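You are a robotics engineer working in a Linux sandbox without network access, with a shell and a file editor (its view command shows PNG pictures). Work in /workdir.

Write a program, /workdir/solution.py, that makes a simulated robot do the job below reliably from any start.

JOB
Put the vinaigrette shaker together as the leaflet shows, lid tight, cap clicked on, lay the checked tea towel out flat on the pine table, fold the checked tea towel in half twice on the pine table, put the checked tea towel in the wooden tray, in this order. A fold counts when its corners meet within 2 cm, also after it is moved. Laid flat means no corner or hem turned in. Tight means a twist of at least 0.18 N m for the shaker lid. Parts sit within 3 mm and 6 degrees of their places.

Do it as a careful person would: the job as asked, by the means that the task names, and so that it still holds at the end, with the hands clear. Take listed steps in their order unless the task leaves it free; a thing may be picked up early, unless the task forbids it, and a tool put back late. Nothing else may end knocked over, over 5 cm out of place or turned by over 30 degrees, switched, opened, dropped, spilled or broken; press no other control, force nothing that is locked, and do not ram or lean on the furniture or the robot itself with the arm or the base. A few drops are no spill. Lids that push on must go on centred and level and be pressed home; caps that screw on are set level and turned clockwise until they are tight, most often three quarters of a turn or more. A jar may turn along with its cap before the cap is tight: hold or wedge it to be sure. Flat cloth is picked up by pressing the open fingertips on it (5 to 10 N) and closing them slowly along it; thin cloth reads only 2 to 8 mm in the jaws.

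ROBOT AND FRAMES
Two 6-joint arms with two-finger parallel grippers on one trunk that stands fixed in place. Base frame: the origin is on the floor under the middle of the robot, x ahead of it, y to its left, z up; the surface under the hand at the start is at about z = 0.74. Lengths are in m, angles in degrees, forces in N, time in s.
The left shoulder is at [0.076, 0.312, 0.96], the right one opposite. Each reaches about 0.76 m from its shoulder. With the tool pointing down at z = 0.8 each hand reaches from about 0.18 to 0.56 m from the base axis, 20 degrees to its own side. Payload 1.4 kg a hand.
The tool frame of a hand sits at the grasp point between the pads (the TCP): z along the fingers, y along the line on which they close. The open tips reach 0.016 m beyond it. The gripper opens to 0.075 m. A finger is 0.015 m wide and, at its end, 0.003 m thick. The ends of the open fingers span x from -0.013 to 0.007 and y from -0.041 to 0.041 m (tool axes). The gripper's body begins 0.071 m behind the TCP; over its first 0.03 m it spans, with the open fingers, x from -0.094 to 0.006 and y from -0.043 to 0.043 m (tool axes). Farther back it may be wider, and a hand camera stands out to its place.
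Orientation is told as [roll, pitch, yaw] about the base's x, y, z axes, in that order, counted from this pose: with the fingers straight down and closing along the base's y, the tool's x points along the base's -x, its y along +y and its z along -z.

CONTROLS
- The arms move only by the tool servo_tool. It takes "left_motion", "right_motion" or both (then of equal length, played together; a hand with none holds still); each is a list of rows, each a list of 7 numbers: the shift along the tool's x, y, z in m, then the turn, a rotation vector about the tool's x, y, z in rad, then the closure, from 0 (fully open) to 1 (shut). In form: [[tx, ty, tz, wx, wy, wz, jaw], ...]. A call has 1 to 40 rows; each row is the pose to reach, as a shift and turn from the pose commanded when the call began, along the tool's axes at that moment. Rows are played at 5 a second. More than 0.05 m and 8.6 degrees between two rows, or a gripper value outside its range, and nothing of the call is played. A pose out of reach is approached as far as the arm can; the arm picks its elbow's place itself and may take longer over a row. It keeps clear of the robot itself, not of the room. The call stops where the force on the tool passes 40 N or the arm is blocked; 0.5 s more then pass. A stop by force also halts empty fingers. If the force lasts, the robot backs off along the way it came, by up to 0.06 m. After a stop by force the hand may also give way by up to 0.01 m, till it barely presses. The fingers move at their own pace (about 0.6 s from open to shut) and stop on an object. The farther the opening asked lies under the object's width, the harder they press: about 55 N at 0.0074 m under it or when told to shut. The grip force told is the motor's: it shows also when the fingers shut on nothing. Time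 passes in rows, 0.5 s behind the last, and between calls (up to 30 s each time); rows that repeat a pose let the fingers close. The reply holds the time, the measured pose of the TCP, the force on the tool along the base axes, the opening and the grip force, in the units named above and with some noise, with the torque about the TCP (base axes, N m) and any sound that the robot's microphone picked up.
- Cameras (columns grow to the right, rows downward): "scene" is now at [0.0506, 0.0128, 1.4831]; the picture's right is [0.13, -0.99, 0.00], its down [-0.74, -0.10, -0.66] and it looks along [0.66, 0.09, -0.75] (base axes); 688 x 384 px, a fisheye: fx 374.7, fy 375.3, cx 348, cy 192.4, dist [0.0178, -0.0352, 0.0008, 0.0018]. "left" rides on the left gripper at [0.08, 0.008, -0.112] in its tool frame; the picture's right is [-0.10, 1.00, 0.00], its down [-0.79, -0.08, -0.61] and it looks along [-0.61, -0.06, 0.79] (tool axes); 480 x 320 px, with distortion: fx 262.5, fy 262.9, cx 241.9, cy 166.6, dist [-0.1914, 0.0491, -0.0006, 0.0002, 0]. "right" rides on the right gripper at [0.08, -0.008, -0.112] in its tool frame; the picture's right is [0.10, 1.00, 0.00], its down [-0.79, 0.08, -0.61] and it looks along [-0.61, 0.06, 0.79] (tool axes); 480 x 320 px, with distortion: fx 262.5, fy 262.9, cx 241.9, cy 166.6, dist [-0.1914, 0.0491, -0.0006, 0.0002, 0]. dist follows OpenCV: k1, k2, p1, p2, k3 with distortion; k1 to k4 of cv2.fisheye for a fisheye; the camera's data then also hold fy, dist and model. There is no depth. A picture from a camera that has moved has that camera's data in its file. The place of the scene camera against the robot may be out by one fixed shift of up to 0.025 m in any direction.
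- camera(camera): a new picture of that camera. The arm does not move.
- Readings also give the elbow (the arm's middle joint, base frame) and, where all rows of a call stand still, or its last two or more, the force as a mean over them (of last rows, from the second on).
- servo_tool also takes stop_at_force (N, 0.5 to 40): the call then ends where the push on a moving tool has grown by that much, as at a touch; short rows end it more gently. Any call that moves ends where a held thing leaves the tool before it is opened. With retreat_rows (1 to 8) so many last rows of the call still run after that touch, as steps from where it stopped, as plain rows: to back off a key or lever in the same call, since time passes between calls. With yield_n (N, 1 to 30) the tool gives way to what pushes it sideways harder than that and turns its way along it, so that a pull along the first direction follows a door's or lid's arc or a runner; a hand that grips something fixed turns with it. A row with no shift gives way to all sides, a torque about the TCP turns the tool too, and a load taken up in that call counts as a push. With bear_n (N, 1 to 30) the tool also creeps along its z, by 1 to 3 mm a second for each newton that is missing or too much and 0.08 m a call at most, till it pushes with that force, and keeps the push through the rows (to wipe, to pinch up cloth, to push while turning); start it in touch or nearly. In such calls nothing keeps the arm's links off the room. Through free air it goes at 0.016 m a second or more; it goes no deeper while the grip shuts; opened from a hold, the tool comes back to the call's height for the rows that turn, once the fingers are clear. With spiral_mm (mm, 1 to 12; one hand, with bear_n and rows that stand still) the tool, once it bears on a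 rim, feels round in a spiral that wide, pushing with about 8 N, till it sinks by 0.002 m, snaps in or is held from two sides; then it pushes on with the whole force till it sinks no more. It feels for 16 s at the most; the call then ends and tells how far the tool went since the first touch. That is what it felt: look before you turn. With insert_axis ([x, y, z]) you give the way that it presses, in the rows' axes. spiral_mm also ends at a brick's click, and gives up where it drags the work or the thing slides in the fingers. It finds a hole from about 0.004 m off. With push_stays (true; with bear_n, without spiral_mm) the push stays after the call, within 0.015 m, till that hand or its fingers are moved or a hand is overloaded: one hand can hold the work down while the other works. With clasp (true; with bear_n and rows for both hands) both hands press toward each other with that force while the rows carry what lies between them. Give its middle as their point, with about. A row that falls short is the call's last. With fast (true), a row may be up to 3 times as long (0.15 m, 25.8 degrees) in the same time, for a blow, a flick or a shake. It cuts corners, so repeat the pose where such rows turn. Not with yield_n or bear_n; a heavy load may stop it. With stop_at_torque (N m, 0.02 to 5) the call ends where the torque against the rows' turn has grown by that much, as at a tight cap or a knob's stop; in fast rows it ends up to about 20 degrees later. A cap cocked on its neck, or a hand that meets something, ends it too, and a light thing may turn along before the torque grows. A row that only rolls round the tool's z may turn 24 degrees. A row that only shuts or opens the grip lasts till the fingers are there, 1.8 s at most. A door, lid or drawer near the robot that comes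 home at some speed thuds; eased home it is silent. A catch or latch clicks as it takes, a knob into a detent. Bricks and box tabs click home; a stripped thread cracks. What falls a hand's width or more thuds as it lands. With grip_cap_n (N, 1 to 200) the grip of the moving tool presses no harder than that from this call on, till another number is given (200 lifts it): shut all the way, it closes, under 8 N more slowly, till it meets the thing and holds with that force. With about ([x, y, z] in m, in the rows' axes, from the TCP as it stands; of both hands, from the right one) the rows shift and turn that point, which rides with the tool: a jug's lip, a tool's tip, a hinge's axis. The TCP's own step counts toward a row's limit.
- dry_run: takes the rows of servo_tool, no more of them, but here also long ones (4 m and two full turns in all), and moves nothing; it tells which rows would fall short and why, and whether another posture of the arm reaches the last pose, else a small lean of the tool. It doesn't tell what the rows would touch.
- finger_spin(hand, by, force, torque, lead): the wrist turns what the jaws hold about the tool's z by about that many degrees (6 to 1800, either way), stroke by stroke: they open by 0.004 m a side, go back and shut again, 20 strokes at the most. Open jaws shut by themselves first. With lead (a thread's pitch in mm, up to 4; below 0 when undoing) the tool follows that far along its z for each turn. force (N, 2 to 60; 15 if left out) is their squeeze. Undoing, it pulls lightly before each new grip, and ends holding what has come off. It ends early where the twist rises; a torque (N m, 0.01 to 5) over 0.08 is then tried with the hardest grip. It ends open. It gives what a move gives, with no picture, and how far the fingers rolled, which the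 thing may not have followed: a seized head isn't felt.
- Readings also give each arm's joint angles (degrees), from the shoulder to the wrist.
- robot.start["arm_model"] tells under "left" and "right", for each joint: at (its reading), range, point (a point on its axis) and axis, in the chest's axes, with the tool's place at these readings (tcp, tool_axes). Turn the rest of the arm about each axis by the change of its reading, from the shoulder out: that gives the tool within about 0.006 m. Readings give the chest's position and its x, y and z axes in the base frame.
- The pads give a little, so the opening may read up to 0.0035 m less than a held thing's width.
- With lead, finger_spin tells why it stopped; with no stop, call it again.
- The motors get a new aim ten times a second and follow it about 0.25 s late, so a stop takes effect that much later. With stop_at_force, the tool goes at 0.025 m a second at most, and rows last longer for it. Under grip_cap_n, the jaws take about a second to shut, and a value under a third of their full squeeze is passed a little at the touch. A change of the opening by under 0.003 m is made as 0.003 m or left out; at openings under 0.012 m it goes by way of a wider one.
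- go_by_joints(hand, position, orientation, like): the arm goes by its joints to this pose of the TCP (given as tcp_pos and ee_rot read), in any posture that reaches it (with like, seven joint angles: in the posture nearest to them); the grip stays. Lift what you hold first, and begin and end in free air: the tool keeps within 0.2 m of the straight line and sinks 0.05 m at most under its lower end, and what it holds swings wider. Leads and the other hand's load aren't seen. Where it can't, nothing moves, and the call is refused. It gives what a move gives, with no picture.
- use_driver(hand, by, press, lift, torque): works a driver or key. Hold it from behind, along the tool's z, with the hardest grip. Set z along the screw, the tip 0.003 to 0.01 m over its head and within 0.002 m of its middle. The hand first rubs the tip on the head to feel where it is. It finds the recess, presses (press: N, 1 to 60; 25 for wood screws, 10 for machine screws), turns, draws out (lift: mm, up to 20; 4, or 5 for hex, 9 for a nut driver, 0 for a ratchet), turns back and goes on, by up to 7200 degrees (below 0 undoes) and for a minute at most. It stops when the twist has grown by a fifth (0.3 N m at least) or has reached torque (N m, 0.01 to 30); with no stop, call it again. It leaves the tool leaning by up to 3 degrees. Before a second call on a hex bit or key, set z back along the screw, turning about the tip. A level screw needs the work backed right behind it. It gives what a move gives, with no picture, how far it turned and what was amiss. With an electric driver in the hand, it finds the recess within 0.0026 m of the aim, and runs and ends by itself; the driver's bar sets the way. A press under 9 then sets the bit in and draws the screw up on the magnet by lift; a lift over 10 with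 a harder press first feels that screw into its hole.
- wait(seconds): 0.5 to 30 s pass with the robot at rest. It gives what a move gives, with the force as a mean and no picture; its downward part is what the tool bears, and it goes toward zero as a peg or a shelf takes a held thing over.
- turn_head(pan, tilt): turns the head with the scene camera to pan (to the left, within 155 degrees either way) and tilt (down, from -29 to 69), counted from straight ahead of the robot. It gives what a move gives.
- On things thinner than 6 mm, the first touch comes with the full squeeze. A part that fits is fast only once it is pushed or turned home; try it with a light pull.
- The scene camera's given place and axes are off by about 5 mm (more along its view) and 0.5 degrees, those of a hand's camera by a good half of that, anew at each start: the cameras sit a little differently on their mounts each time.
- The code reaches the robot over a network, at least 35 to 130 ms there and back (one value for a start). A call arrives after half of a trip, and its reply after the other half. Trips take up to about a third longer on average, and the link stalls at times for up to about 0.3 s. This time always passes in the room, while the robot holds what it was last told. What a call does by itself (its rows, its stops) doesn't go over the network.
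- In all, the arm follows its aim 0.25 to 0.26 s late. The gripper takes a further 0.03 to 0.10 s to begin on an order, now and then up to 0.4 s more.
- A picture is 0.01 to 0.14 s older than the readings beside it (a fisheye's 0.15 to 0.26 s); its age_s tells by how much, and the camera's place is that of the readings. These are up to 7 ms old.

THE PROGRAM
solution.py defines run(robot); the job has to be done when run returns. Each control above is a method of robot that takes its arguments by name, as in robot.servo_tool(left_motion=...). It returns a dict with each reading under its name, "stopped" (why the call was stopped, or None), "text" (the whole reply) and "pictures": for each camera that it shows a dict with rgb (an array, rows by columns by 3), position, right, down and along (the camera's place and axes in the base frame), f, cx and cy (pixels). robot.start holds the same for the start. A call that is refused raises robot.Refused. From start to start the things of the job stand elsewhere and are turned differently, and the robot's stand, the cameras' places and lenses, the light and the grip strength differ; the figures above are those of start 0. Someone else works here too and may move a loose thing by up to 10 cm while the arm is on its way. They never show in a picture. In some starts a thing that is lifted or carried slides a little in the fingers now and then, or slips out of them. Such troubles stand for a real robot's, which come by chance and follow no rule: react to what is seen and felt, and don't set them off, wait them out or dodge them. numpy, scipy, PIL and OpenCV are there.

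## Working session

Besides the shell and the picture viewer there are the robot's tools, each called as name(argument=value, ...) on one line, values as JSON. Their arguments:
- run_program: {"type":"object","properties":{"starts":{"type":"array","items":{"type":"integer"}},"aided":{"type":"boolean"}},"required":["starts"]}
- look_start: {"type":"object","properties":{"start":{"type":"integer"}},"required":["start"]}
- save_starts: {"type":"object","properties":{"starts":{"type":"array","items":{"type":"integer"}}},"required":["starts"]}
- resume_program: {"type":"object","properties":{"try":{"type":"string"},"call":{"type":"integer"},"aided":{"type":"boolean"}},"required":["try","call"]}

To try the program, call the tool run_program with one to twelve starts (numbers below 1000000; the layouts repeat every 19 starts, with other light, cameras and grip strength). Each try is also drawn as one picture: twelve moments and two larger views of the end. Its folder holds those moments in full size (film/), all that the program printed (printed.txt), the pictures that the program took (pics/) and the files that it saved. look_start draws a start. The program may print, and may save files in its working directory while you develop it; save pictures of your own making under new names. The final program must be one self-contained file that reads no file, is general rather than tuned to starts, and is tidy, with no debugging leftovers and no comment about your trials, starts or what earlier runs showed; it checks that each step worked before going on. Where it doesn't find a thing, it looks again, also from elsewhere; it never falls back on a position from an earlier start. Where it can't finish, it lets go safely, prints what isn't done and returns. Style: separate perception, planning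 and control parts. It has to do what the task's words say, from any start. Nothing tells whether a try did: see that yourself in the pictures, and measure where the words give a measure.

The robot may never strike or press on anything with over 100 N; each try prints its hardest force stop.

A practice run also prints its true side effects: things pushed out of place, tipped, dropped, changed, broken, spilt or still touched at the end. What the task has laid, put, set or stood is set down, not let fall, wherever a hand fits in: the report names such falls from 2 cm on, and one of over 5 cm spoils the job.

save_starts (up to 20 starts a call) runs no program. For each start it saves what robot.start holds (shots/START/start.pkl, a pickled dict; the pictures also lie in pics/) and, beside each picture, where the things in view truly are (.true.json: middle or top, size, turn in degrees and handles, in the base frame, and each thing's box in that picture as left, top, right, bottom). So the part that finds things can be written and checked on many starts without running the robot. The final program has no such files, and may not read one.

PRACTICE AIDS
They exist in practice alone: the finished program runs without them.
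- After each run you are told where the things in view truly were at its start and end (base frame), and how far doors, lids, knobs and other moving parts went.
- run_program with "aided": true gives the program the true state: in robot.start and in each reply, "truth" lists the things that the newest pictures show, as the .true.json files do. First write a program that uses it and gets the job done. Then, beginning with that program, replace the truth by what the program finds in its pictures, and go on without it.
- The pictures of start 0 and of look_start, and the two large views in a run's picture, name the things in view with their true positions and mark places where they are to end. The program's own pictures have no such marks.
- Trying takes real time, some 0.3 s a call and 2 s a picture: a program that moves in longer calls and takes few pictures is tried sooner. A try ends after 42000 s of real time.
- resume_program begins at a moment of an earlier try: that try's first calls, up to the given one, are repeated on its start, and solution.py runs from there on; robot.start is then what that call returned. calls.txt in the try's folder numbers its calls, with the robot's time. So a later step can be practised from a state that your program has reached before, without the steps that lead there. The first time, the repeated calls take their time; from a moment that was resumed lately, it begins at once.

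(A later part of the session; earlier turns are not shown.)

```bash
cd /workdir/dev; ls; wc -l src/*; cat src/60_towel.py
```

```text
a.py
b.py
base0.py
base1.py
base2.py
build.py
c1.py
c2.py
c3.py
c4.py
c5.py
c6.py
cam.py
d1.py
d2.py
d3.py
d4.py
d5.py
d6.py
d7.py
d8.py
d9.py
data.py
dbg.py
dry.pkl
e1.py
e2.py
e3.py
e4.py
e5.py
e6.py
e7.py
e8.py
ed.py
env.py
err.pkl
err_005_start17.pkl
err_005_start3.pkl
fake.py
fk.py
kin.py
layouts.pkl
mk.sh
mont.py
o1.py
o2.py
o3.py
ortho.py
overviews.pkl
p0.py
p1.py
p10.py
p11.py
p12.py
p2.py
p3.py
p4.py
p5.py
p6.py
p7.py
p8.py
p9.py
pairs.pkl
q1.py
q2.py
q3.py
q4.py
q5.py
q6.py
r1.py
r2.py
s1.py
s2.py
src
src_bak_038
src_bak_064
src_bak_074
src_bak_101
src_bak_101b
t.sh
t1.py
t2.py
t3.py
t4.py
t5.py
t6.py
t7.py
t8.py
t9.py
tr.sh
uvs.py
v1.py
v2.py
v3.py
v4.py
v5.py
v6.py
v7.py
v8.py
v9.py
w1.py
w2.py
x1.py
x10.py
x11.py
x12.py
x13.py
x14.py
x15.py
x2.py
x3.py
x4.py
x5.py
x6.py
x7.py
x8.py
x9.py
xd.py
xf.py
xg.py
xh.py
xi.py
xj.py
xk.py
xl.py
xm.py
xn.py
xo.py
xp.py
xs.py
xt.py
xu.py
xv.py
y0.py
y1.py
z.py
zz.sh
   215 src/10_geometry.py
   257 src/20_view.py
   104 src/22_calibration.py
    69 src/23_layout.py
   364 src/24_parts.py
   224 src/26_cloth.py
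   314 src/30_planning.py
   178 src/32_cloth_planning.py
   265 src/40_control.py
    37 src/50_job.py
   358 src/52_shaker.py
   437 src/60_towel.py
  2822 total


def fingertips(arm):
    return arm.pose.to_base(TIPS)


class ClothHandler:
    """Pinches, carries and lets go of cloth."""

    def __init__(self, rig, layout, parts):
        self.rig, self.layout = rig, layout
        self.room = Room(layout, parts, heap=False)
        self.grips = {}

    def survey(self):
        return Cloth(self.rig.look(), self.layout)

    def glance(self, arm, point):
        return Cloth(self.rig.look(arm), self.layout, patch(point))

    def hover(self, poses):
        """Brings the open hands over {arm: Pose}, to where their cameras have a good view."""
        self.rig.follow({arm: [overhead(arm, pose.shifted(vec(0, 0.06 * arm.side, 0))), overhead(arm, pose, pose.p[2] + 0.065)]
                         for arm, pose in poses.items()}, hold=3, gap=WIDEST, grip_cap_n=200)

    def press_on(self, poses, gap, force, within=0.0025):
        """Sets the open fingertips down at {arm: Pose}. Returns how far over these they came to rest."""
        rig, pushes = self.rig, dict.fromkeys(poses, 0.0)
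        high, low = ({arm: pose.raised(height) for arm, pose in poses.items()} for height in (0.02, 0.004))
        rig.straight(high, pace=0.015, gap=gap)
        rig.settle(high, within=within, tries=4)
        rig.straight(low, pace=0.006, free=False)
        for _ in range(7):
            light = [arm for arm in poses if arm.force[2] < force - 2]
            if not light:
                break
            for arm in light:
                pushes[arm] += min(force - arm.force[2], 4 if arm.force[2] < 3 else 7)
            rig.follow({arm: [low[arm]] for arm in light}, least=2, push={arm: -UP * pushes[arm] for arm in light})
        trace("pressed", [(mm(a.pose.p - p.p), round(a.force[2], 1)) for a, p in poses.items()])  #DBG
        return {arm: arm.pose.p[2] - pose.p[2] for arm, pose in poses.items()}

    def level(self, arms, gap):
        """Tips the pressing hands till both fingers of each bear."""
        bounds, last = {arm: [-math.inf, math.inf] for arm in arms}, dict.fromkeys(arms, 0)
        log = {arm: [] for arm in arms}  #DBG
        for _ in range(9):
            goals = {}
            for arm in arms:
                axes, roll = arm.pose.R, math.degrees(arm.pose.R[2, 1])
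                lever = (arm.torque - np.cross(axes @ TIPS, arm.force)) @ unit(np.cross(axes[:, 1], UP)) / max(arm.force[2], 3)
                log[arm].append(mm(lever))  #DBG
                if abs(lever) > 0.22 * gap:
                    way, bounds[arm][int(lever < 0)] = np.sign(lever), roll
                    step = np.clip((bounds[arm][int(lever > 0)] - roll) * way / 2, 0.2, 0.8 * min(2 * abs(lever) / gap, 1) ** 2 + 0.1)
                    goals[arm], last[arm] = rolled(arm.target, way * (step + 0.3 * (way != last[arm]))), way
            if not goals:
                break
            self.rig.nudge(goals)
        trace("level", list(log.values()))  #DBG

    def work_jaws(self, goals, gap, rows):
        """Opens or shuts the fingers on cloth while the hands go to {arm: Pose}.

        Cloth that gives in the jaws ends a call as if it had been dropped, so the call is taken up again.
        """
        push = {arm: arm.load for arm in goals}
        for _ in range(4):
            with contextlib.suppress(Dropped):
                return self.rig.follow({arm: [pose] for arm, pose in goals.items()}, gap=gap, push=push, least=rows, hold=3, free=False)
            for arm in goals:
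                arm.gap, rows = arm.opening, 4

    def pinch(self, inwards, sags, advance=0.0):
        """Shuts the pressing fingers along the cloth and lifts them clear.

        {arm: bearing} leads into the cloth; the hands may advance that way as they shut.
        """
        self.work_jaws({arm: arm.target.shifted(heading(inward) * advance) for arm, inward in inwards.items()}, 0, rows=8)
        self.rig.straight({arm: arm.pose.raised(0.006) for arm in inwards}, pace=0.01)
        self.grips.update({arm: Grip(station_of(arm), inward, sags[arm]) for arm, inward in inwards.items()})
        trace("pinched", [(a.name, a.opening, round(yaw_of(a.pose)), round(angle_between(a.pose.R[:, 2], -UP)), towel_held(a)) for a in inwards])  #DBG
        self.check_grips()

    def check_grips(self):
        for arm in self.grips:
            if arm.opening < 0.0004:
                raise Dropped(f"the {arm.name} hand has no hold on the towel")

    def carry(self, ways, pace=0.025, **options):
        """Takes the fingertips together along {arm: [Station]}."""
        routes = plan_carry(self.rig.arms, ways)
        trace("carry", round(min(arm_gap(self.rig.arms, dict(zip(routes, ps))) for ps in zip(*routes.values())), 3), [(max(round(angle_between(p.R[:, 2], -UP)) for p in r), round(angle_between(r[-1].R[:, 2], -UP)), round(yaw_of(r[-1])), round(1000 * norm(r[-1].to_base(TIPS) - ways[a][-1].point))) for a, r in routes.items()])  #DBG
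        self.rig.follow(routes, pace=pace, **options)
        self.check_grips()

    def release(self, *arms, gap=0.045):
        """Opens the fingers and takes them up over everything."""
        for arm in arms:
            self.grips.pop(arm, None)
        self.work_jaws({arm: arm.target for arm in arms}, gap, rows=5)
        self.rig.straight({arm: overhead(arm, arm.target, arm.target.p[2] + 0.05) for arm in arms}, pace=0.012, hold=0)
        self.rig.straight({arm: overhead(arm, arm.target.shifted(vec(0, 0.04 * arm.side, 0))) for arm in arms}, hold=0)

    def put_down(self, *arms):
        """Lowers what the hands hold onto whatever lies under them and lets go."""
        heights = ndimage.maximum_filter(self.layout.heights * ~self.layout.leaflet, 19)
        stations = {arm: station_of(arm) for arm in arms}
        for station in stations.values():
            station.point[2] = TABLE + 0.018 + self.layout.at(station.point[None], heights)[0]
        self.rig.follow(plan_carry(self.rig.arms, {arm: [station] for arm, station in stations.items()}), pace=0.02)
        self.release(*arms)

    def free_hands(self):
        """Sets the towel down over bare pine, if it is held, and parks the hands."""
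        holders = [arm for arm in self.grips if arm.opening >= 0.0004]
        with contextlib.suppress(Trouble):
            stations = {arm: station_of(arm) for arm in holders if arm.target.p[2] > TABLE + 0.06}
            for arm, station in stations.items():
                station.point[:2] = np.clip(station.point[:2], (0.3, lane(self.layout)[0] + 0.02), (0.5, lane(self.layout)[1] + 0.02))
            if stations:
                self.rig.follow(plan_carry(self.rig.arms, {arm: [station] for arm, station in stations.items()}))
            if holders:
                self.put_down(*holders)
        self.grips.clear()
        if low := [arm for arm in self.rig.arms if arm.target.p[2] < OVERHEAD - 0.01 or arm.gap < 0.03]:
            self.release(*low)
        park(self.rig)


class Spreader(ClothHandler):
    """Opens the towel out and lays it flat, with a long hem toward the robot."""

    GAP, INSET = 0.05, 0.018
    AWAY, BACK = 1, -1

    def __init__(self, rig, layout, parts):
        super().__init__(rig, layout, parts)
        self.place = plan_spread(layout)

    def corner_pose(self, arm, corner, facing, inset):
        """The pose astride a corner, as near to its tip as the hand can get; or None."""
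        poses = (plan_pinch(self.rig.arms, arm, corner.tip + corner.inward * (inset + deeper), astride(corner, facing), self.room, self.GAP)
                 for deeper in (0, 0.012, 0.025, 0.04))
        return next(filter(None, poses), None)

    def take_corners(self, corners, facing, inset=INSET):
        """Pinches {arm: Corner}, after a close look at each."""
        poses = {arm: self.corner_pose(arm, corner, facing, inset) for arm, corner in corners.items()}
        if None in poses.values():
            raise Trouble("a corner of the towel is out of reach")
        self.hover(poses)
        for arm, corner in corners.items():
            seen = self.glance(arm, corner.tip).corner_toward(-corner.inward, corner.tip, 0.04)
            trace("corner", arm.name, round(corner.angle), seen and (round(seen.angle), mm(seen.tip - corner.tip), near_truth(seen.tip)))  #DBG
            if seen is None:
                raise Trouble("the towel is not where it was")
            seen = replace(seen, inward=seen.inward if seen.square else corner.inward)
            poses[arm] = self.corner_pose(arm, seen, facing, inset + 0.005 * (not seen.square)) or poses[arm]
        self.pinch({arm: bearing(corner.inward) for arm, corner in corners.items()}, self.press_on(poses, self.GAP, 8))

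    def abreast(self, stations, span, trailing, **options):
        """Takes both hands, `span` apart, through (along, height) stations over the towel's place.

        The held corners point at one another, and `trailing` degrees away from the robot.
        """
        ways = {arm: [self.grips[arm].station(self.place.at(along, arm.side * span / 2, TABLE + height),
                                              self.place.yaw - arm.side * (90 - trailing)) for along, height in stations]
                for arm in self.rig.arms}
        self.carry({arm: [replace(station, yaw=np.clip(station.yaw, -95, 95), lean=UPRIGHT) for station in way]
                    for arm, way in ways.items()}, **options)

    def lift(self, height):
        self.carry({arm: [replace(station_of(arm), point=at_height(fingertips(arm), max(fingertips(arm)[2], TABLE + height)))]
                    for arm in self.grips}, hold=0)

    def stretch(self, station, span, trailing):
        """Moves the hands apart, from `span` on, till the cloth holds them back. Returns its length between them."""
        left, right = self.rig.arms
        for wanted in np.arange(span, 0.66, 0.016):
            self.abreast([station], wanted, trailing, free=wanted == span)
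            apart = norm(fingertips(left) - fingertips(right))
            if norm(left.target.to_base(TIPS) - right.target.to_base(TIPS)) - apart > 0.008:
                trace("stretched", span, wanted, apart, towel_truth(self.rig.look() and None))  #DBG
                return apart
        raise Dropped("the towel does not come taut between the hands")

    def trail(self, cloth):
        """Hangs the towel from the right hand by a tip and trails its lowest corner out for the left to take."""
        left, right = self.rig.arms
        tips = (replace(tip, inward=heading(way + 180)) for way in (0, -45, -90, 45, -135) if (tip := cloth.tip_toward(heading(way))))
        tip = next((tip for tip in tips if self.corner_pose(right, tip, None, 0.02)), None)
        if tip is None:
            raise Trouble("the towel is out of reach")
        self.take_corners({right: tip}, None, 0.02)
        start, y = station_of(right), min(self.place.centre[1] + 0.17, 0.07)
        self.carry({right: [replace(start, point=at_height(start.point, 0.9) + vec(0.2 * (0.4 - start.point[0]), 0, 0)),
                            Station(vec(0.42, y - 0.04, 1.1), 20, UPRIGHT), Station(vec(0.4, y, 1.38), 30, UPRIGHT)]}, hold=6)
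        self.carry({right: [Station(vec(0.4, y - aside, z), yaw, UPRIGHT)
                            for aside, z, yaw in ((0.1, 1.31, 0), (0.3, 1.17, -40), (0.52, 1.0, -70))]})
        tip = self.survey().tip_toward(heading(90))
        trace("trailed", tip and (tip.tip, near_truth(tip.tip)))  #DBG
        if tip is None:
            raise Dropped("the towel does not trail on the table")
        self.take_corners({left: tip}, False)

    def take_long_hem(self, cloth):
        """From any heap, comes to hold the towel by about the ends of a long hem.

        Held by a tip and the corner farthest from that, it is mostly doubled along a diagonal. Laid out so, it
        shows the corner of its upper half, from which a long hem runs to one hand. The other hand takes that corner.
        """
        left, right = self.rig.arms
        self.trail(cloth)
        span = norm(fingertips(left) - fingertips(right)) - 0.02
        self.lift(0.16)
        self.abreast([(-0.08, 0.36)], span - 0.02, 0, hold=0)
        span = self.stretch((-0.17, 0.36), span, 0) - 0.012
        self.abreast([(-0.18, 0.33), (-0.03, 0.225), (0.05, 0.16), (0.125, 0.08)], span, 0)
        cloth = self.survey()
        corner = cloth.free_corner(np.array([fingertips(arm) for arm in self.rig.arms]))
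        trace("shown", len(cloth.top.points), corner and (round(corner.angle), near_truth(corner.tip), round(weave_yaw(cloth.top.points, 0))))  #DBG
        if corner is None:
            raise Trouble("no corner of the towel shows")
        if abs(weave_yaw(cloth.top.points, self.place.yaw) - self.place.yaw) < 10:
            return span - 0.04
        nearer, farther = sorted(self.rig.arms, key=lambda arm: norm(fingertips(arm) - corner.tip))
        self.put_down(nearer)
        self.take_corners({nearer: corner}, False)
        return norm(fingertips(nearer) - fingertips(farther)) - 0.01

    def hem(self, cloth, side):
        """The corners, by hand, at the ends of the far (AWAY) or near (BACK) hem; None if that is no long one."""
        corners = {arm: cloth.corner_toward(heading(self.place.yaw + arm.side * (90 - 45 * side))) for arm in self.rig.arms}
        if None in corners.values() or len(cloth.top.points) < 35:
            return None
        across = corners[self.rig.left].tip - corners[self.rig.right].tip
        yaw = bearing(across) - 90
        trace("hem", side, mm(norm(across)), round(yaw), round(weave_yaw(cloth.top.points, yaw)), [(round(c.angle), near_truth(c.tip)) for c in corners.values()])  #DBG
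        if not 0.4 < norm(across) < 0.53 or abs(yaw) > 30 or abs(weave_yaw(cloth.top.points, yaw) - yaw) > 12:
            return None
        return {arm: replace(corner, inward=heading(yaw - arm.side * (90 + 45 * side))) for arm, corner in corners.items()}

    def take_hem(self, corners, side):
        self.take_corners(corners, side == self.AWAY)
        return norm(fingertips(self.rig.left) - fingertips(self.rig.right)) - 0.01

    def draw_back(self, span):
        """Hangs the towel from the held hem and draws it out toward the robot, which shows its other long hem."""
        start, drop = room_beyond(self.layout, self.place), self.place.size[0] - 0.025
        way = laying(drop, 0.03)
        self.lift(0.12)
        self.abreast([(start - 0.08, drop + 0.05)], span - 0.01, 45, hold=0)
        span = self.stretch((start - 0.04, drop + 0.06), span, 45) - 0.004
        for _ in range(2):
            self.abreast([(start, drop + 0.06)], span, 45, hold=5)
            self.abreast([(along, height) for ahead, height in way if (along := start - ahead + way[0][0]) > -0.14]
                         + [(-0.145, 0.08)], span, 45, pace=0.02)
            corners = self.hem(self.survey(), self.AWAY)
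            trace("drawn")  #DBG
            if corners and all(corner.square for corner in corners.values()):
                break
        self.put_down(*self.rig.arms)
        park(self.rig)

    def lay_out(self, span):
        """Hangs the towel from the held hem and lays it out away from the robot."""
        drop, end = self.place.size[0] - 0.02, self.place.size[0] / 2 - 0.012
        way = [(end + ahead, height) for ahead, height in laying(drop)]
        self.lift(0.12)
        self.abreast([(0, drop + 0.04)], span - 0.01, -45, hold=0)
        span = self.stretch((way[0][0] + 0.04, drop + 0.04), span, -45) - 0.003
        self.abreast(way[:1], span, -45, hold=8)
        spy("hang")  #DBG
        self.abreast(way[1:], span, -45, pace=0.016)
        self.release(*self.rig.arms)
        park(self.rig)

    def flat(self, cloth):
        """The towel as a Sheet if it lies flat and within reach for folding, or else None."""
        if len(cloth.top.points) < 60:
            return None
        sheet = Sheet(cloth, self.place.yaw)
        trace("flat?", len(cloth.checks), len(sheet.weave.points), mm(sheet.size), mm([2 * sheet.half(0), 2 * sheet.half(1)]), mm(sheet.raggedness()), round(sheet.yaw), mm(sheet.at(-sheet.size[0] / 2, 0)), *sides(), level=0)  #DBG
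        whole = sheet.raggedness() < 0.014 and (sheet.size > (0.345, 0.48)).all()
        return sheet if whole and sheet.at(-sheet.size[0] / 2, 0)[0] > NEAREST_HEM - 0.008 and abs(sheet.yaw) < 15 else None

    def improve(self, cloth, afresh):
        """One round of laying the towel out, by the best hem that shows."""
        near, far = (None if afresh else self.hem(cloth, side) for side in (self.BACK, self.AWAY))
        good_near, good_far = (sum(corner.square for corner in hem.values()) if hem else -1 for hem in (near, far))
        if good_far <= good_near:
            self.draw_back(self.take_hem(near, self.BACK) if near else self.take_long_hem(cloth))
            far = self.hem(self.survey(), self.AWAY)
            if far is None:
                raise Trouble("the towel has not come open")
        self.lay_out(self.take_hem(far, self.AWAY))

    def spread(self, rounds=6):
        """Lays the towel out till it lies flat, and returns it as a Sheet."""
        cloth = self.survey()
        for count in range(rounds):
            try:
                self.improve(cloth, afresh=count == 3)
            except Trouble as trouble:
                print(f"While laying the towel out: {trouble}.")
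                trace("TROUBLE", trouble)  #DBG
                self.free_hands()
            cloth = self.survey()
            trace("laid", count, towel_truth())  #DBG
            if sheet := self.flat(cloth):
                return sheet
        raise Trouble("the towel does not come to lie flat")


@dataclass
class Ridge:
    """Where a hand gathers a sheet to lift it by the middle: at which end of the new crease, how far in from the
    edge, and with its fingers pointing `pitch` degrees, give or take `leeway`, into the cloth."""
    end: int
    inset: float
    pitch: float = 0
    leeway: float = 22


class Folder(ClothHandler):
    """Halves the towel by lifting it along its middle, so that both halves hang, and laying it down again."""

    GAP = 0.056

    def take_ridges(self, sheet, axis, ridges, offset):
        """Pinches {arm: Ridge} on the line that halves this axis of the sheet, or runs `offset` beside that."""
        spots = {arm: np.roll((offset, ridge.end * sheet.size[1 - axis] / 2), axis) for arm, ridge in ridges.items()}
        inwards = {arm: sheet.yaw + 90 * (1 - axis) + 90 * (1 + ridge.end) for arm, ridge in ridges.items()}
        points = {arm: sheet.at(*spots[arm]) + heading(inwards[arm]) * ridge.inset for arm, ridge in ridges.items()}
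        poses = {arm: plan_ridge(arm, points[arm], inwards[arm], self.room, self.GAP, ridge.pitch, ridge.leeway)
                 for arm, ridge in ridges.items()}
        if None in poses.values():
            raise Trouble("the towel's middle is out of reach")
        for holder, (arm, pose) in itertools.product(self.grips, poses.items()):
            self.rig.straight({holder: giving_way(self.rig.arms, holder, arm, [pose, overhead(arm, pose, pose.p[2] + 0.065)])}, pace=0.012)
        self.hover(poses)
        for arm, ridge in ridges.items():
            cloth, inward = self.glance(arm, points[arm]), heading(inwards[arm])
            seen = sheet.seen_again(spots[arm], cloth)
            beyond = None if seen is None else cloth.edge_offset(seen, heading(inwards[arm] + 90), -inward, (-0.02, 0.02), 0.03)
            trace("ridge", arm.name, None if seen is None else mm(seen - sheet.at(*spots[arm])), beyond and mm(beyond))  #DBG
            if seen is None:
                raise Trouble("the towel is not where it was")
            poses[arm] = poses[arm].shifted(seen + inward * (ridge.inset - (beyond or 0)) - points[arm])
        sags = self.press_on(poses, self.GAP, 9, 0.0015)
        self.level(poses, self.GAP)
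        spy("down", *poses); before = C(), {a: fingertips(a) for a in poses}  #DBG
        self.pinch(inwards, sags)
        trace("gathered", [(mm(before[1][a] - poses[a].to_base(TIPS)), mm(fingertips(a) - before[1][a])) for a in poses], mm((C() - before[0])[:, :2]))  #DBG

    def lay_doubled(self, drop, crease, way, back):
        """Lifts the held middle till both halves hang, and lays them out along `way` with the crease ending at a place.

        At the end the fingers point `back` degrees backward.
        """
        arms, along = self.rig.arms, heading(way)
        starts = {arm: station_of(arm) for arm in arms}
        across = at_height(starts[arms[0]].point - starts[arms[1]].point, 0)
        span, stations = norm(across) + 0.004, laying(drop)
        for height, pace in ((0.03, 0.008), (stations[0][1], 0.02)):
            self.carry({arm: [replace(start, point=at_height(start.point, TABLE + height + self.grips[arm].sag) + unit(across) * arm.side * 0.002)]
                        for arm, start in starts.items()}, pace, hold=0, push={arm: unit(across) * arm.side * 4 for arm in arms})
        outward = {arm: heading(way + 90 * arm.side) for arm in arms}
        ways = {arm: [self.grips[arm].station(vec(crease, TABLE + height) + outward[arm] * span / 2 + along * ahead,
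                                              way - 90 * arm.side, -along * back * max(1 - height / drop, 0))
                      for ahead, height in stations] for arm in arms}
        pull = {arm: outward[arm] * 4 for arm in arms}
        self.carry({arm: ways[arm][:1] for arm in arms}, 0.02, hold=8, push=pull)
        spy("hanging", *arms); trace(*uv(way))  #DBG
        self.carry({arm: ways[arm][1:] for arm in arms}, 0.012, push=pull)
        self.rig.relax(*arms)
        self.release(*arms)
        park(self.rig)

    def fold_across(self, sheet, offset=0.0):
        """Brings the short hems together. They end on the right, the lower one jutting out a little."""
        self.take_ridges(sheet, 1, {self.rig.left: Ridge(-1, 0.012)}, offset)
        self.take_ridges(sheet, 1, {self.rig.right: Ridge(1, 0.012)}, offset)
        mark("held1", self)  #DBG
        self.lay_doubled(sheet.half(1) - self.GAP / 2, vec(0.41, min(lane(self.layout)[1] - 0.045, 0.08)), 80, 10)

    def fold_again(self, sheet, offset=0.0):
        """Halves the first crease. The right hand takes the two hems, pointing under the upper one."""
        self.take_ridges(sheet, 0, {self.rig.right: Ridge(-1, 0.011, 27, 6), self.rig.left: Ridge(1, 0.016, 10)}, offset)
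        mark("held2", self)  #DBG
        self.lay_doubled(sheet.half(0) - self.GAP / 2, vec(0.47, np.clip(np.mean(lane(self.layout)) - 0.05, -0.18, -0.06)), -35, 22)


class Stower(ClothHandler):
    """Moves the folded towel into the tray without letting it hang."""

    def turn_to_tray(self, sheet):
        """Presses on the towel and slides it to lie beside the tray, square to it. The sheet's axis runs to its crease."""
        right, tray = self.rig.right, self.layout.tray
        start, end = sheet.at(0, 0), tray.at(0, TRAY_SIZE[1] / 2 + 0.06 + sheet.half(0))
        turn = wrap(tray.yaw - 90 - sheet.yaw)
        poses = [tips_at(start + (end - start) * share, tool_axes(sheet.yaw + 90 + turn * share)) for share in np.linspace(0, 1, 9)]
        self.hover({right: poses[0]})
        sag = self.press_on({right: poses[0]}, WIDEST, 6, 0.005)[right]
        self.level([right], WIDEST)
        tilt = poses[0].R.T @ right.target.R
        self.rig.follow({right: [Pose(pose.p + UP * sag, pose.R @ tilt) for pose in poses[1:]]}, pace=0.012, push={right: -UP * 6})
        trace("slid", right.force)  #DBG
        self.rig.relax(right)
        self.release(right, gap=WIDEST)
        park(self.rig, right)

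    def draw_in(self, sheet, lift=0.05, depth=0.03, gap=0.048):
        """Takes the towel by the middle of its crease and draws it low over the tray's wall.

        One finger pins all layers while the other, on the table, pushes the crease up against it.
        """
        right, tray = self.rig.right, self.layout.tray
        crease, out = sheet.at(sheet.size[0] / 2, 0), heading(sheet.yaw)
        pose = plan_pinch(self.rig.arms, right, crease + out * (gap / 2 - depth), [(0, sheet.yaw + 90)], self.room, gap)
        if pose is None:
            raise Trouble("the towel's crease is out of reach")
        pose = pose.turned(rotation(np.cross(UP, out) * 4.5), pose.to_base(TIPS)).raised(0.002)
        self.hover({right: pose})
        beyond = self.glance(right, crease).edge_offset(crease, heading(sheet.yaw + 90), out, (-0.03, 0.03), 0.03)
        if beyond is None:
            raise Trouble("the towel is not where it was")
        sags = self.press_on({right: pose.shifted(out * beyond)}, gap, 9)
        self.level([right], gap)
        self.pinch({right: sheet.yaw + 180}, sags, gap / 2)
        wall, end = TRAY_SIZE[1] / 2, depth - 0.01 - sheet.half(0)
        way = [(wall + 0.04, 0.7 * lift), (wall, lift), (0.05, lift), (0, 0.8 * lift), (end, 0.018)]
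        self.carry({right: [self.grips[right].station(tray.at(0, across, TABLE + height), tray.yaw + 90) for across, height in way]}, 0.012)
        spy("in")  #DBG
        self.release(right, gap=0.035)
        park(self.rig, right)
```

```bash
cd /workdir/dev; cat src/32_cloth_planning.py; cat fk.py; cat y1.py
```

```text
TIPS = vec(-0.001, 0, 0.016)
USUAL_TOWEL, NEAREST_HEM = (0.34, 0.48), 0.232


def plan_spread(layout):
    """Where the towel is to lie, with a long hem toward the robot: off the tray, and off the board if it can be."""
    options, paper = [], cKDTree(WORKTOP.points(0)[layout.leaflet][:, :2])
    tray, board = (slab.outline(0.02)[0] for slab in (layout.tray, layout.board))
    for y, yaw in itertools.product(np.arange(-0.25, 0.1, 0.005), range(-6, 7, 2)):
        spread = Slab(vec(NEAREST_HEM + 0.005 + USUAL_TOWEL[0] / 2, y), yaw, USUAL_TOWEL)
        wants = (3 * (0.03 - spread.distance(tray).min()), 0.025 - spread.distance(board).min(),
                 0.06 - paper.query(spread.outline(0.03)[0])[0].min())
        options.append((np.square(np.maximum(wants, 0)).sum() + (yaw / 300) ** 2 + (y / 30) ** 2, spread))
    return best(options)


def room_beyond(layout, spread):
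    """How far from the middle of its place, away from the robot, the towel may hang without touching the leaflet."""
    paper = (WORKTOP.points(0)[layout.leaflet][:, :2] - spread.centre) @ spread.axes.T
    ahead = paper[abs(paper[:, 1]) < spread.size[1] / 2 + 0.02, 0]
    return min(ahead.min(initial=1.0) - 0.015, 0.615 - spread.centre[0])


def lane(layout):
    """Between which values of y the pine is bare, from the tray to the board."""
    return layout.tray.corners()[:, 1].max(), layout.board.corners()[:, 1].min()


def tips_at(point, axes):
    """The tool's pose in which the fingertips stand on a point."""
    return Pose(point - axes @ TIPS + UP * 0.007 * abs(axes[2, 0]), axes)


def yaw_of(pose):
    """The yaw that a tool would have if it were swung to point down."""
    return bearing(-(rotation_between(pose.R[:, 2], -UP) @ pose.R[:, 0]))


@dataclass
class Station:
    """Where a hand that carries cloth is to have its fingertips, and its yaw.

    `lean` is the level vector, in degrees, along which it would like to point its fingers.
    """
    point: np.ndarray
    yaw: float
    lean: np.ndarray

    def toward(self, other, share):
        return Station(*(a + (b - a) * share for a, b in zip(vars(self).values(), vars(other).values())))

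    @property
    def fingers(self):
        return rotation(np.cross(self.lean, UP)) @ -UP


UPRIGHT = np.zeros(3)


def station_of(arm):
    """The station of an arm's target. The yaw is counted on from the arm's outward bearing."""
    pose, out = arm.target, arm.outward(arm.target.p)
    lean = unit(at_height(pose.R[:, 2], 0)) * angle_between(pose.R[:, 2], -UP)
    return Station(pose.to_base(TIPS), out + wrap(yaw_of(pose) - out), lean)


@dataclass
class Grip:
    """How a hand took the cloth: its station, the bearing from there into the cloth, and how high the table read."""
    taken: Station
    inward: float
    sag: float

    def station(self, point, inward, lean=UPRIGHT):
        """The station at a point in which the cloth leaves the fingers as it did, but at the bearing `inward`."""
        turn = wrap(inward - self.inward)
        return Station(point + UP * self.sag, self.taken.yaw + turn, rotation(UP * turn) @ self.taken.lean + lean)


def subdivided(ways):
    """The ways, {arm: [Station]}, from where the arms are and in short steps that they take together."""
    ways = {arm: [station_of(arm)] + way for arm, way in ways.items()}
    counts = np.max([[math.ceil(max(norm(b.point - a.point) / 0.04, abs(b.yaw - a.yaw) / 15, 0.5))
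                      for a, b in zip(way, way[1:])] for way in ways.values()], axis=0)
    return {arm: [a.toward(b, k / count) for a, b, count in zip(way, way[1:], counts) for k in range(1, count + 1)]
            for arm, way in ways.items()}


def strain(arms, postures, stations):
    """How much {arm: joint angles} miss {arm: Station} and crowd the robot itself, as residuals."""
    residuals, postures = [], {arm: postures.get(arm, arm.goal) for arm in arms}
    for arm, station in stations.items():
        pose = arm.chain.true_pose(postures[arm], arm.errors)
        body = pose.to_base(BODY_CORNERS)
        residuals += [(pose.to_base(TIPS) - station.point) / 0.0002, wrap(yaw_of(pose) - station.yaw) / 2,
                      (pose.R[:, 2] - station.fingers) / 0.4,
                      np.maximum(10 - np.minimum(postures[arm] - Chain.LOW, Chain.HIGH - postures[arm]), 0) / 1.5,
                      np.maximum(0.012 - body_gaps(arm.chain.balls(postures[arm])), 0) / 0.002,
                      np.maximum(0.012 - np.minimum(platform_gaps(body), body[:, 2] - TABLE - TRAY_HEIGHT), 0) / 0.002]
    return vec(*residuals, np.maximum(0.036 - arm_gaps(postures), 0) / 0.004)


def plan_carry(arms, ways):
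    """The poses along {arm: [Station]}. The hands lean as far as reach and the room between them call for."""
    tracks, routes, count = subdivided(ways), {arm: [] for arm in ways}, len(ways)
    low, high = np.tile(Chain.LOW + 2, count), np.tile(Chain.HIGH - 2, count)
    joints = np.clip(vec(*(arm.goal for arm in tracks)), low + 0.1, high - 0.1)
    for stations in zip(*tracks.values()):
        stations, last = dict(zip(tracks, stations)), joints
        joints = least_squares(lambda q: vec(strain(arms, dict(zip(tracks, q.reshape(-1, 6))), stations), (q - last) / 40),
                               last, bounds=(low, high), x_scale=10, ftol=1e-3, max_nfev=25).x
        for (arm, station), q in zip(stations.items(), joints.reshape(-1, 6)):
            routes[arm].append(arm.chain.true_pose(q, arm.errors))
            if norm(routes[arm][-1].to_base(TIPS) - station.point) > 0.03:
                raise Trouble(f"the {arm.name} arm does not reach {np.round(station.point, 2)}")
    return routes


def plan_pinch(arms, arm, point, yaws, room, gap):
    """A pose with both fingertips level on a point, at one of the yaws, a list of (cost, yaw); or None."""
    options, point = [], at_height(point, TABLE + BOARD_HEIGHT * (room.layout.board.distance(point) < gap / 3))
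    for (cost, yaw), pitch in itertools.product(yaws, (0, 8, -8, 16, -16, 24, -24, 32, -32, 40, -40)):
        pose = tips_at(point, tool_axes(yaw, pitch))
        cost += abs(pitch) / 16 + awkwardness(arm, pose, room, gap)
        if cost < math.inf:
            spare = min(arm_gap(arms, {arm: each}) for each in (pose, pose.raised(0.04)))
            options.append((cost + 8 * max(1 - spare / 0.04, 0) if spare > 0.005 else math.inf, pose))
    return best(options)


def astride(corner, facing=None):
    """The yaws at which the fingers stand on either side of a corner; by choice with the camera
    over the cloth if `facing` is true, and on the other side if it is false."""
    inward = bearing(corner.inward)
    return [(abs(turn) / 12 + 6 * (facing is not None and facing != (side == 180)), inward + side + turn)
            for side in (0, 180) for turn in (0, 15, -15, 30, -30, 45, -45)]


def plan_ridge(arm, point, inward, room, gap, pitch, leeway):
    """A pose that gathers the cloth along a hem, with the fingers pointing about `pitch` into the cloth; or None."""
    poses = [(lean * side, tips_at(point, tool_axes(inward + 90 - 90 * side, lean)))
             for side in (1, -1) for lean in range(-42, 43, 3)]
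    return best((((lean - pitch) / leeway) ** 2 + 0.5 * awkwardness(arm, pose, room, gap), pose) for lean, pose in poses)


def giving_way(arms, holder, other, poses):
    """The pose in which a hand keeps its fingertips where they are and leaves the other arm room for its poses."""
    stations, postures = {holder: station_of(holder)}, [other.joints_for(pose) for pose in poses]
    fit = least_squares(lambda q: vec(*(strain(arms, {holder: q, other: posture}, stations) for posture in postures)),
                        np.clip(holder.goal, Chain.LOW + 2.1, Chain.HIGH - 2.1), bounds=(Chain.LOW + 2, Chain.HIGH - 2),
                        x_scale=10, ftol=1e-3, max_nfev=40)
    return holder.chain.true_pose(fit.x, holder.errors)


def rolled(pose, angle):
    """The pose, tipped about its fingertips so that one finger comes down and the other goes up."""
    return pose.turned(rotation(unit(np.cross(pose.R[:, 1], UP)) * angle), pose.to_base(TIPS))


def draping(height, tension):
    """How far short of its end a hand is that holds cloth at this height, with the weight of `tension` pulling it back."""
    hanging = math.sqrt(height * height + 2 * height * tension)
    return hanging - tension * math.asinh(hanging / tension)


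def laying(drop, doubt=0.02, floor=0.008):
    """The (distance from the end, height) stations of hands that lay out cloth which hangs `drop` below them.

    They glide in at a shallow angle, so that the table draws the hem out instead of turning it under.
    """
    glide = [(-2 * doubt - 0.005, drop + doubt + 0.01), (-2 * doubt, drop + doubt), (2 * doubt, drop - doubt)]
    stations = [(ahead - drop - 0.025, height) for ahead, height in glide]
    for height in np.arange(drop - doubt - 0.025, floor + 0.017, -0.025):
        ahead = -0.025 * height / drop - draping(height, 0.28 * (drop - height))
        stations.append((max(ahead, stations[-1][0]), height))
    return stations + [(0, floor)]
"""kinematic dry run of the towel moves in every saved layout"""
from fake import *
import time
LAY=pickle.load(open('layouts.pkl','rb'))
base=FakeRig('030_start62','done'); arms0=pickle.dumps(plain(base.arms))
def fresh(layout,cls):
    rig=base; rig.arms=unplain(pickle.loads(arms0)); rig.left,rig.right=rig.arms; job=cls(rig,layout,[]); rig.room=job.room; rig.view=None; rig.rows=0; return job
sol_dev.towel_held=lambda a:''; sol_dev.spy=lambda *a:None; sol_dev.mark=lambda *a:None
def corners(job,side,grow=0):
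    P=job.place; return {a:Corner(P.at(side*0.17-grow,a.side*0.24),heading(P.yaw-a.side*(90+45*side))) for a in job.rig.arms}
def grab(job,cs,facing):
    poses={a:job.corner_pose(a,c,facing,0.018) for a,c in cs.items()}
    print('  grab',[p and (round(yaw_of(p)),round(angle_between(p.R[:,2],-UP)),mm(norm(p.to_base(TIPS)-cs[a].tip))) for a,p in poses.items()])
    if None in poses.values(): raise Trouble('no pose')
    job.hover(poses); job.pinch({a:bearing(c.inward) for a,c in cs.items()},job.press_on(poses,0.05,8))
def stretch(self,station,span,trailing):
    s=0.6 if trailing==0 else 0.46; self.abreast([station],s,trailing); return s
Spreader.stretch=stretch; Spreader.survey=lambda s:None; Spreader.hem=lambda s,c,side:corners(s,side)
for k in [int(a) for a in sys.argv[1:]] or LAY:
    layout=unplain(LAY[k][1]); job=fresh(layout,Spreader); L,R=job.rig.arms; print('LAYOUT',k,job.place.centre,job.place.yaw,round(room_beyond(layout,job.place)+job.place.centre[0],3),np.round(lane(layout),2))
    for name,f in (('far',lambda:(grab(job,corners(job,1,0.05),True),job.lay_out(0.45))),('far2',lambda:(grab(job,corners(job,1),True),job.free_hands())),('near',lambda:(grab(job,corners(job,-1),False),job.draw_back(0.45)))):
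        job=fresh(layout,Spreader); sol_dev.LOG['lines'].clear(); t0=time.time()
        try: f()
        except Trouble as t: print('  TROUBLE',name,t)
        print('  ',name,job.rig.rows,round(time.time()-t0,1),[l.split('carry ')[1] for l in sol_dev.LOG['lines'] if 'carry' in l][-3:])
def shaker_first(robot):
    rig=Rig(robot); layout,views=calibrate(rig); job=ShakerJob(rig,layout,views)
    checkpoint('cal',rig,(layout,job.parts))
    for k,(name,step) in enumerate(job.steps()):
        for tries in range(3):
            try: step(); break
            except Trouble as t:
                trace('TROUBLE',name,t,level=0); job.free_hands()
        else: break
    park(rig); rig.look(); trace(truths()); PARTS[0]=job.parts; checkpoint('done',rig,(layout,job.parts))
    return rig,layout,job.parts
def stow(job,**o):
    S=Sheet(job.survey(),-35); job.turn_to_tray(S); S=Sheet(job.survey(),job.layout.tray.yaw-90); trace('turned',mm(S.size),*uv(S.yaw)); mark('turned',job)
    job.draw_in(S,**o); job.survey(); trace('stowed',*uv(S.yaw),level=0); mark('stowed',job)
def folds(job,S,d1=0.0,d2=0.0):
    job.fold_across(S,d1); S=Sheet(job.survey(),0); trace('fold1',mm(S.size),*uv(S.yaw),level=0); mark('fold1',job)
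    job.fold_again(S,d2); S=Sheet(job.survey(),-35); trace('fold2',mm(S.size),*uv(S.yaw),level=0); mark('fold2',job)
def towel(job,rounds=3):
    S=job.spread(rounds); mark('flat',job); folds(other(job,Folder),S); stow(other(job,Stower))
def body(robot):
    rig,layout,parts=shaker_first(robot); towel(Spreader(rig,layout,parts.values()))
```

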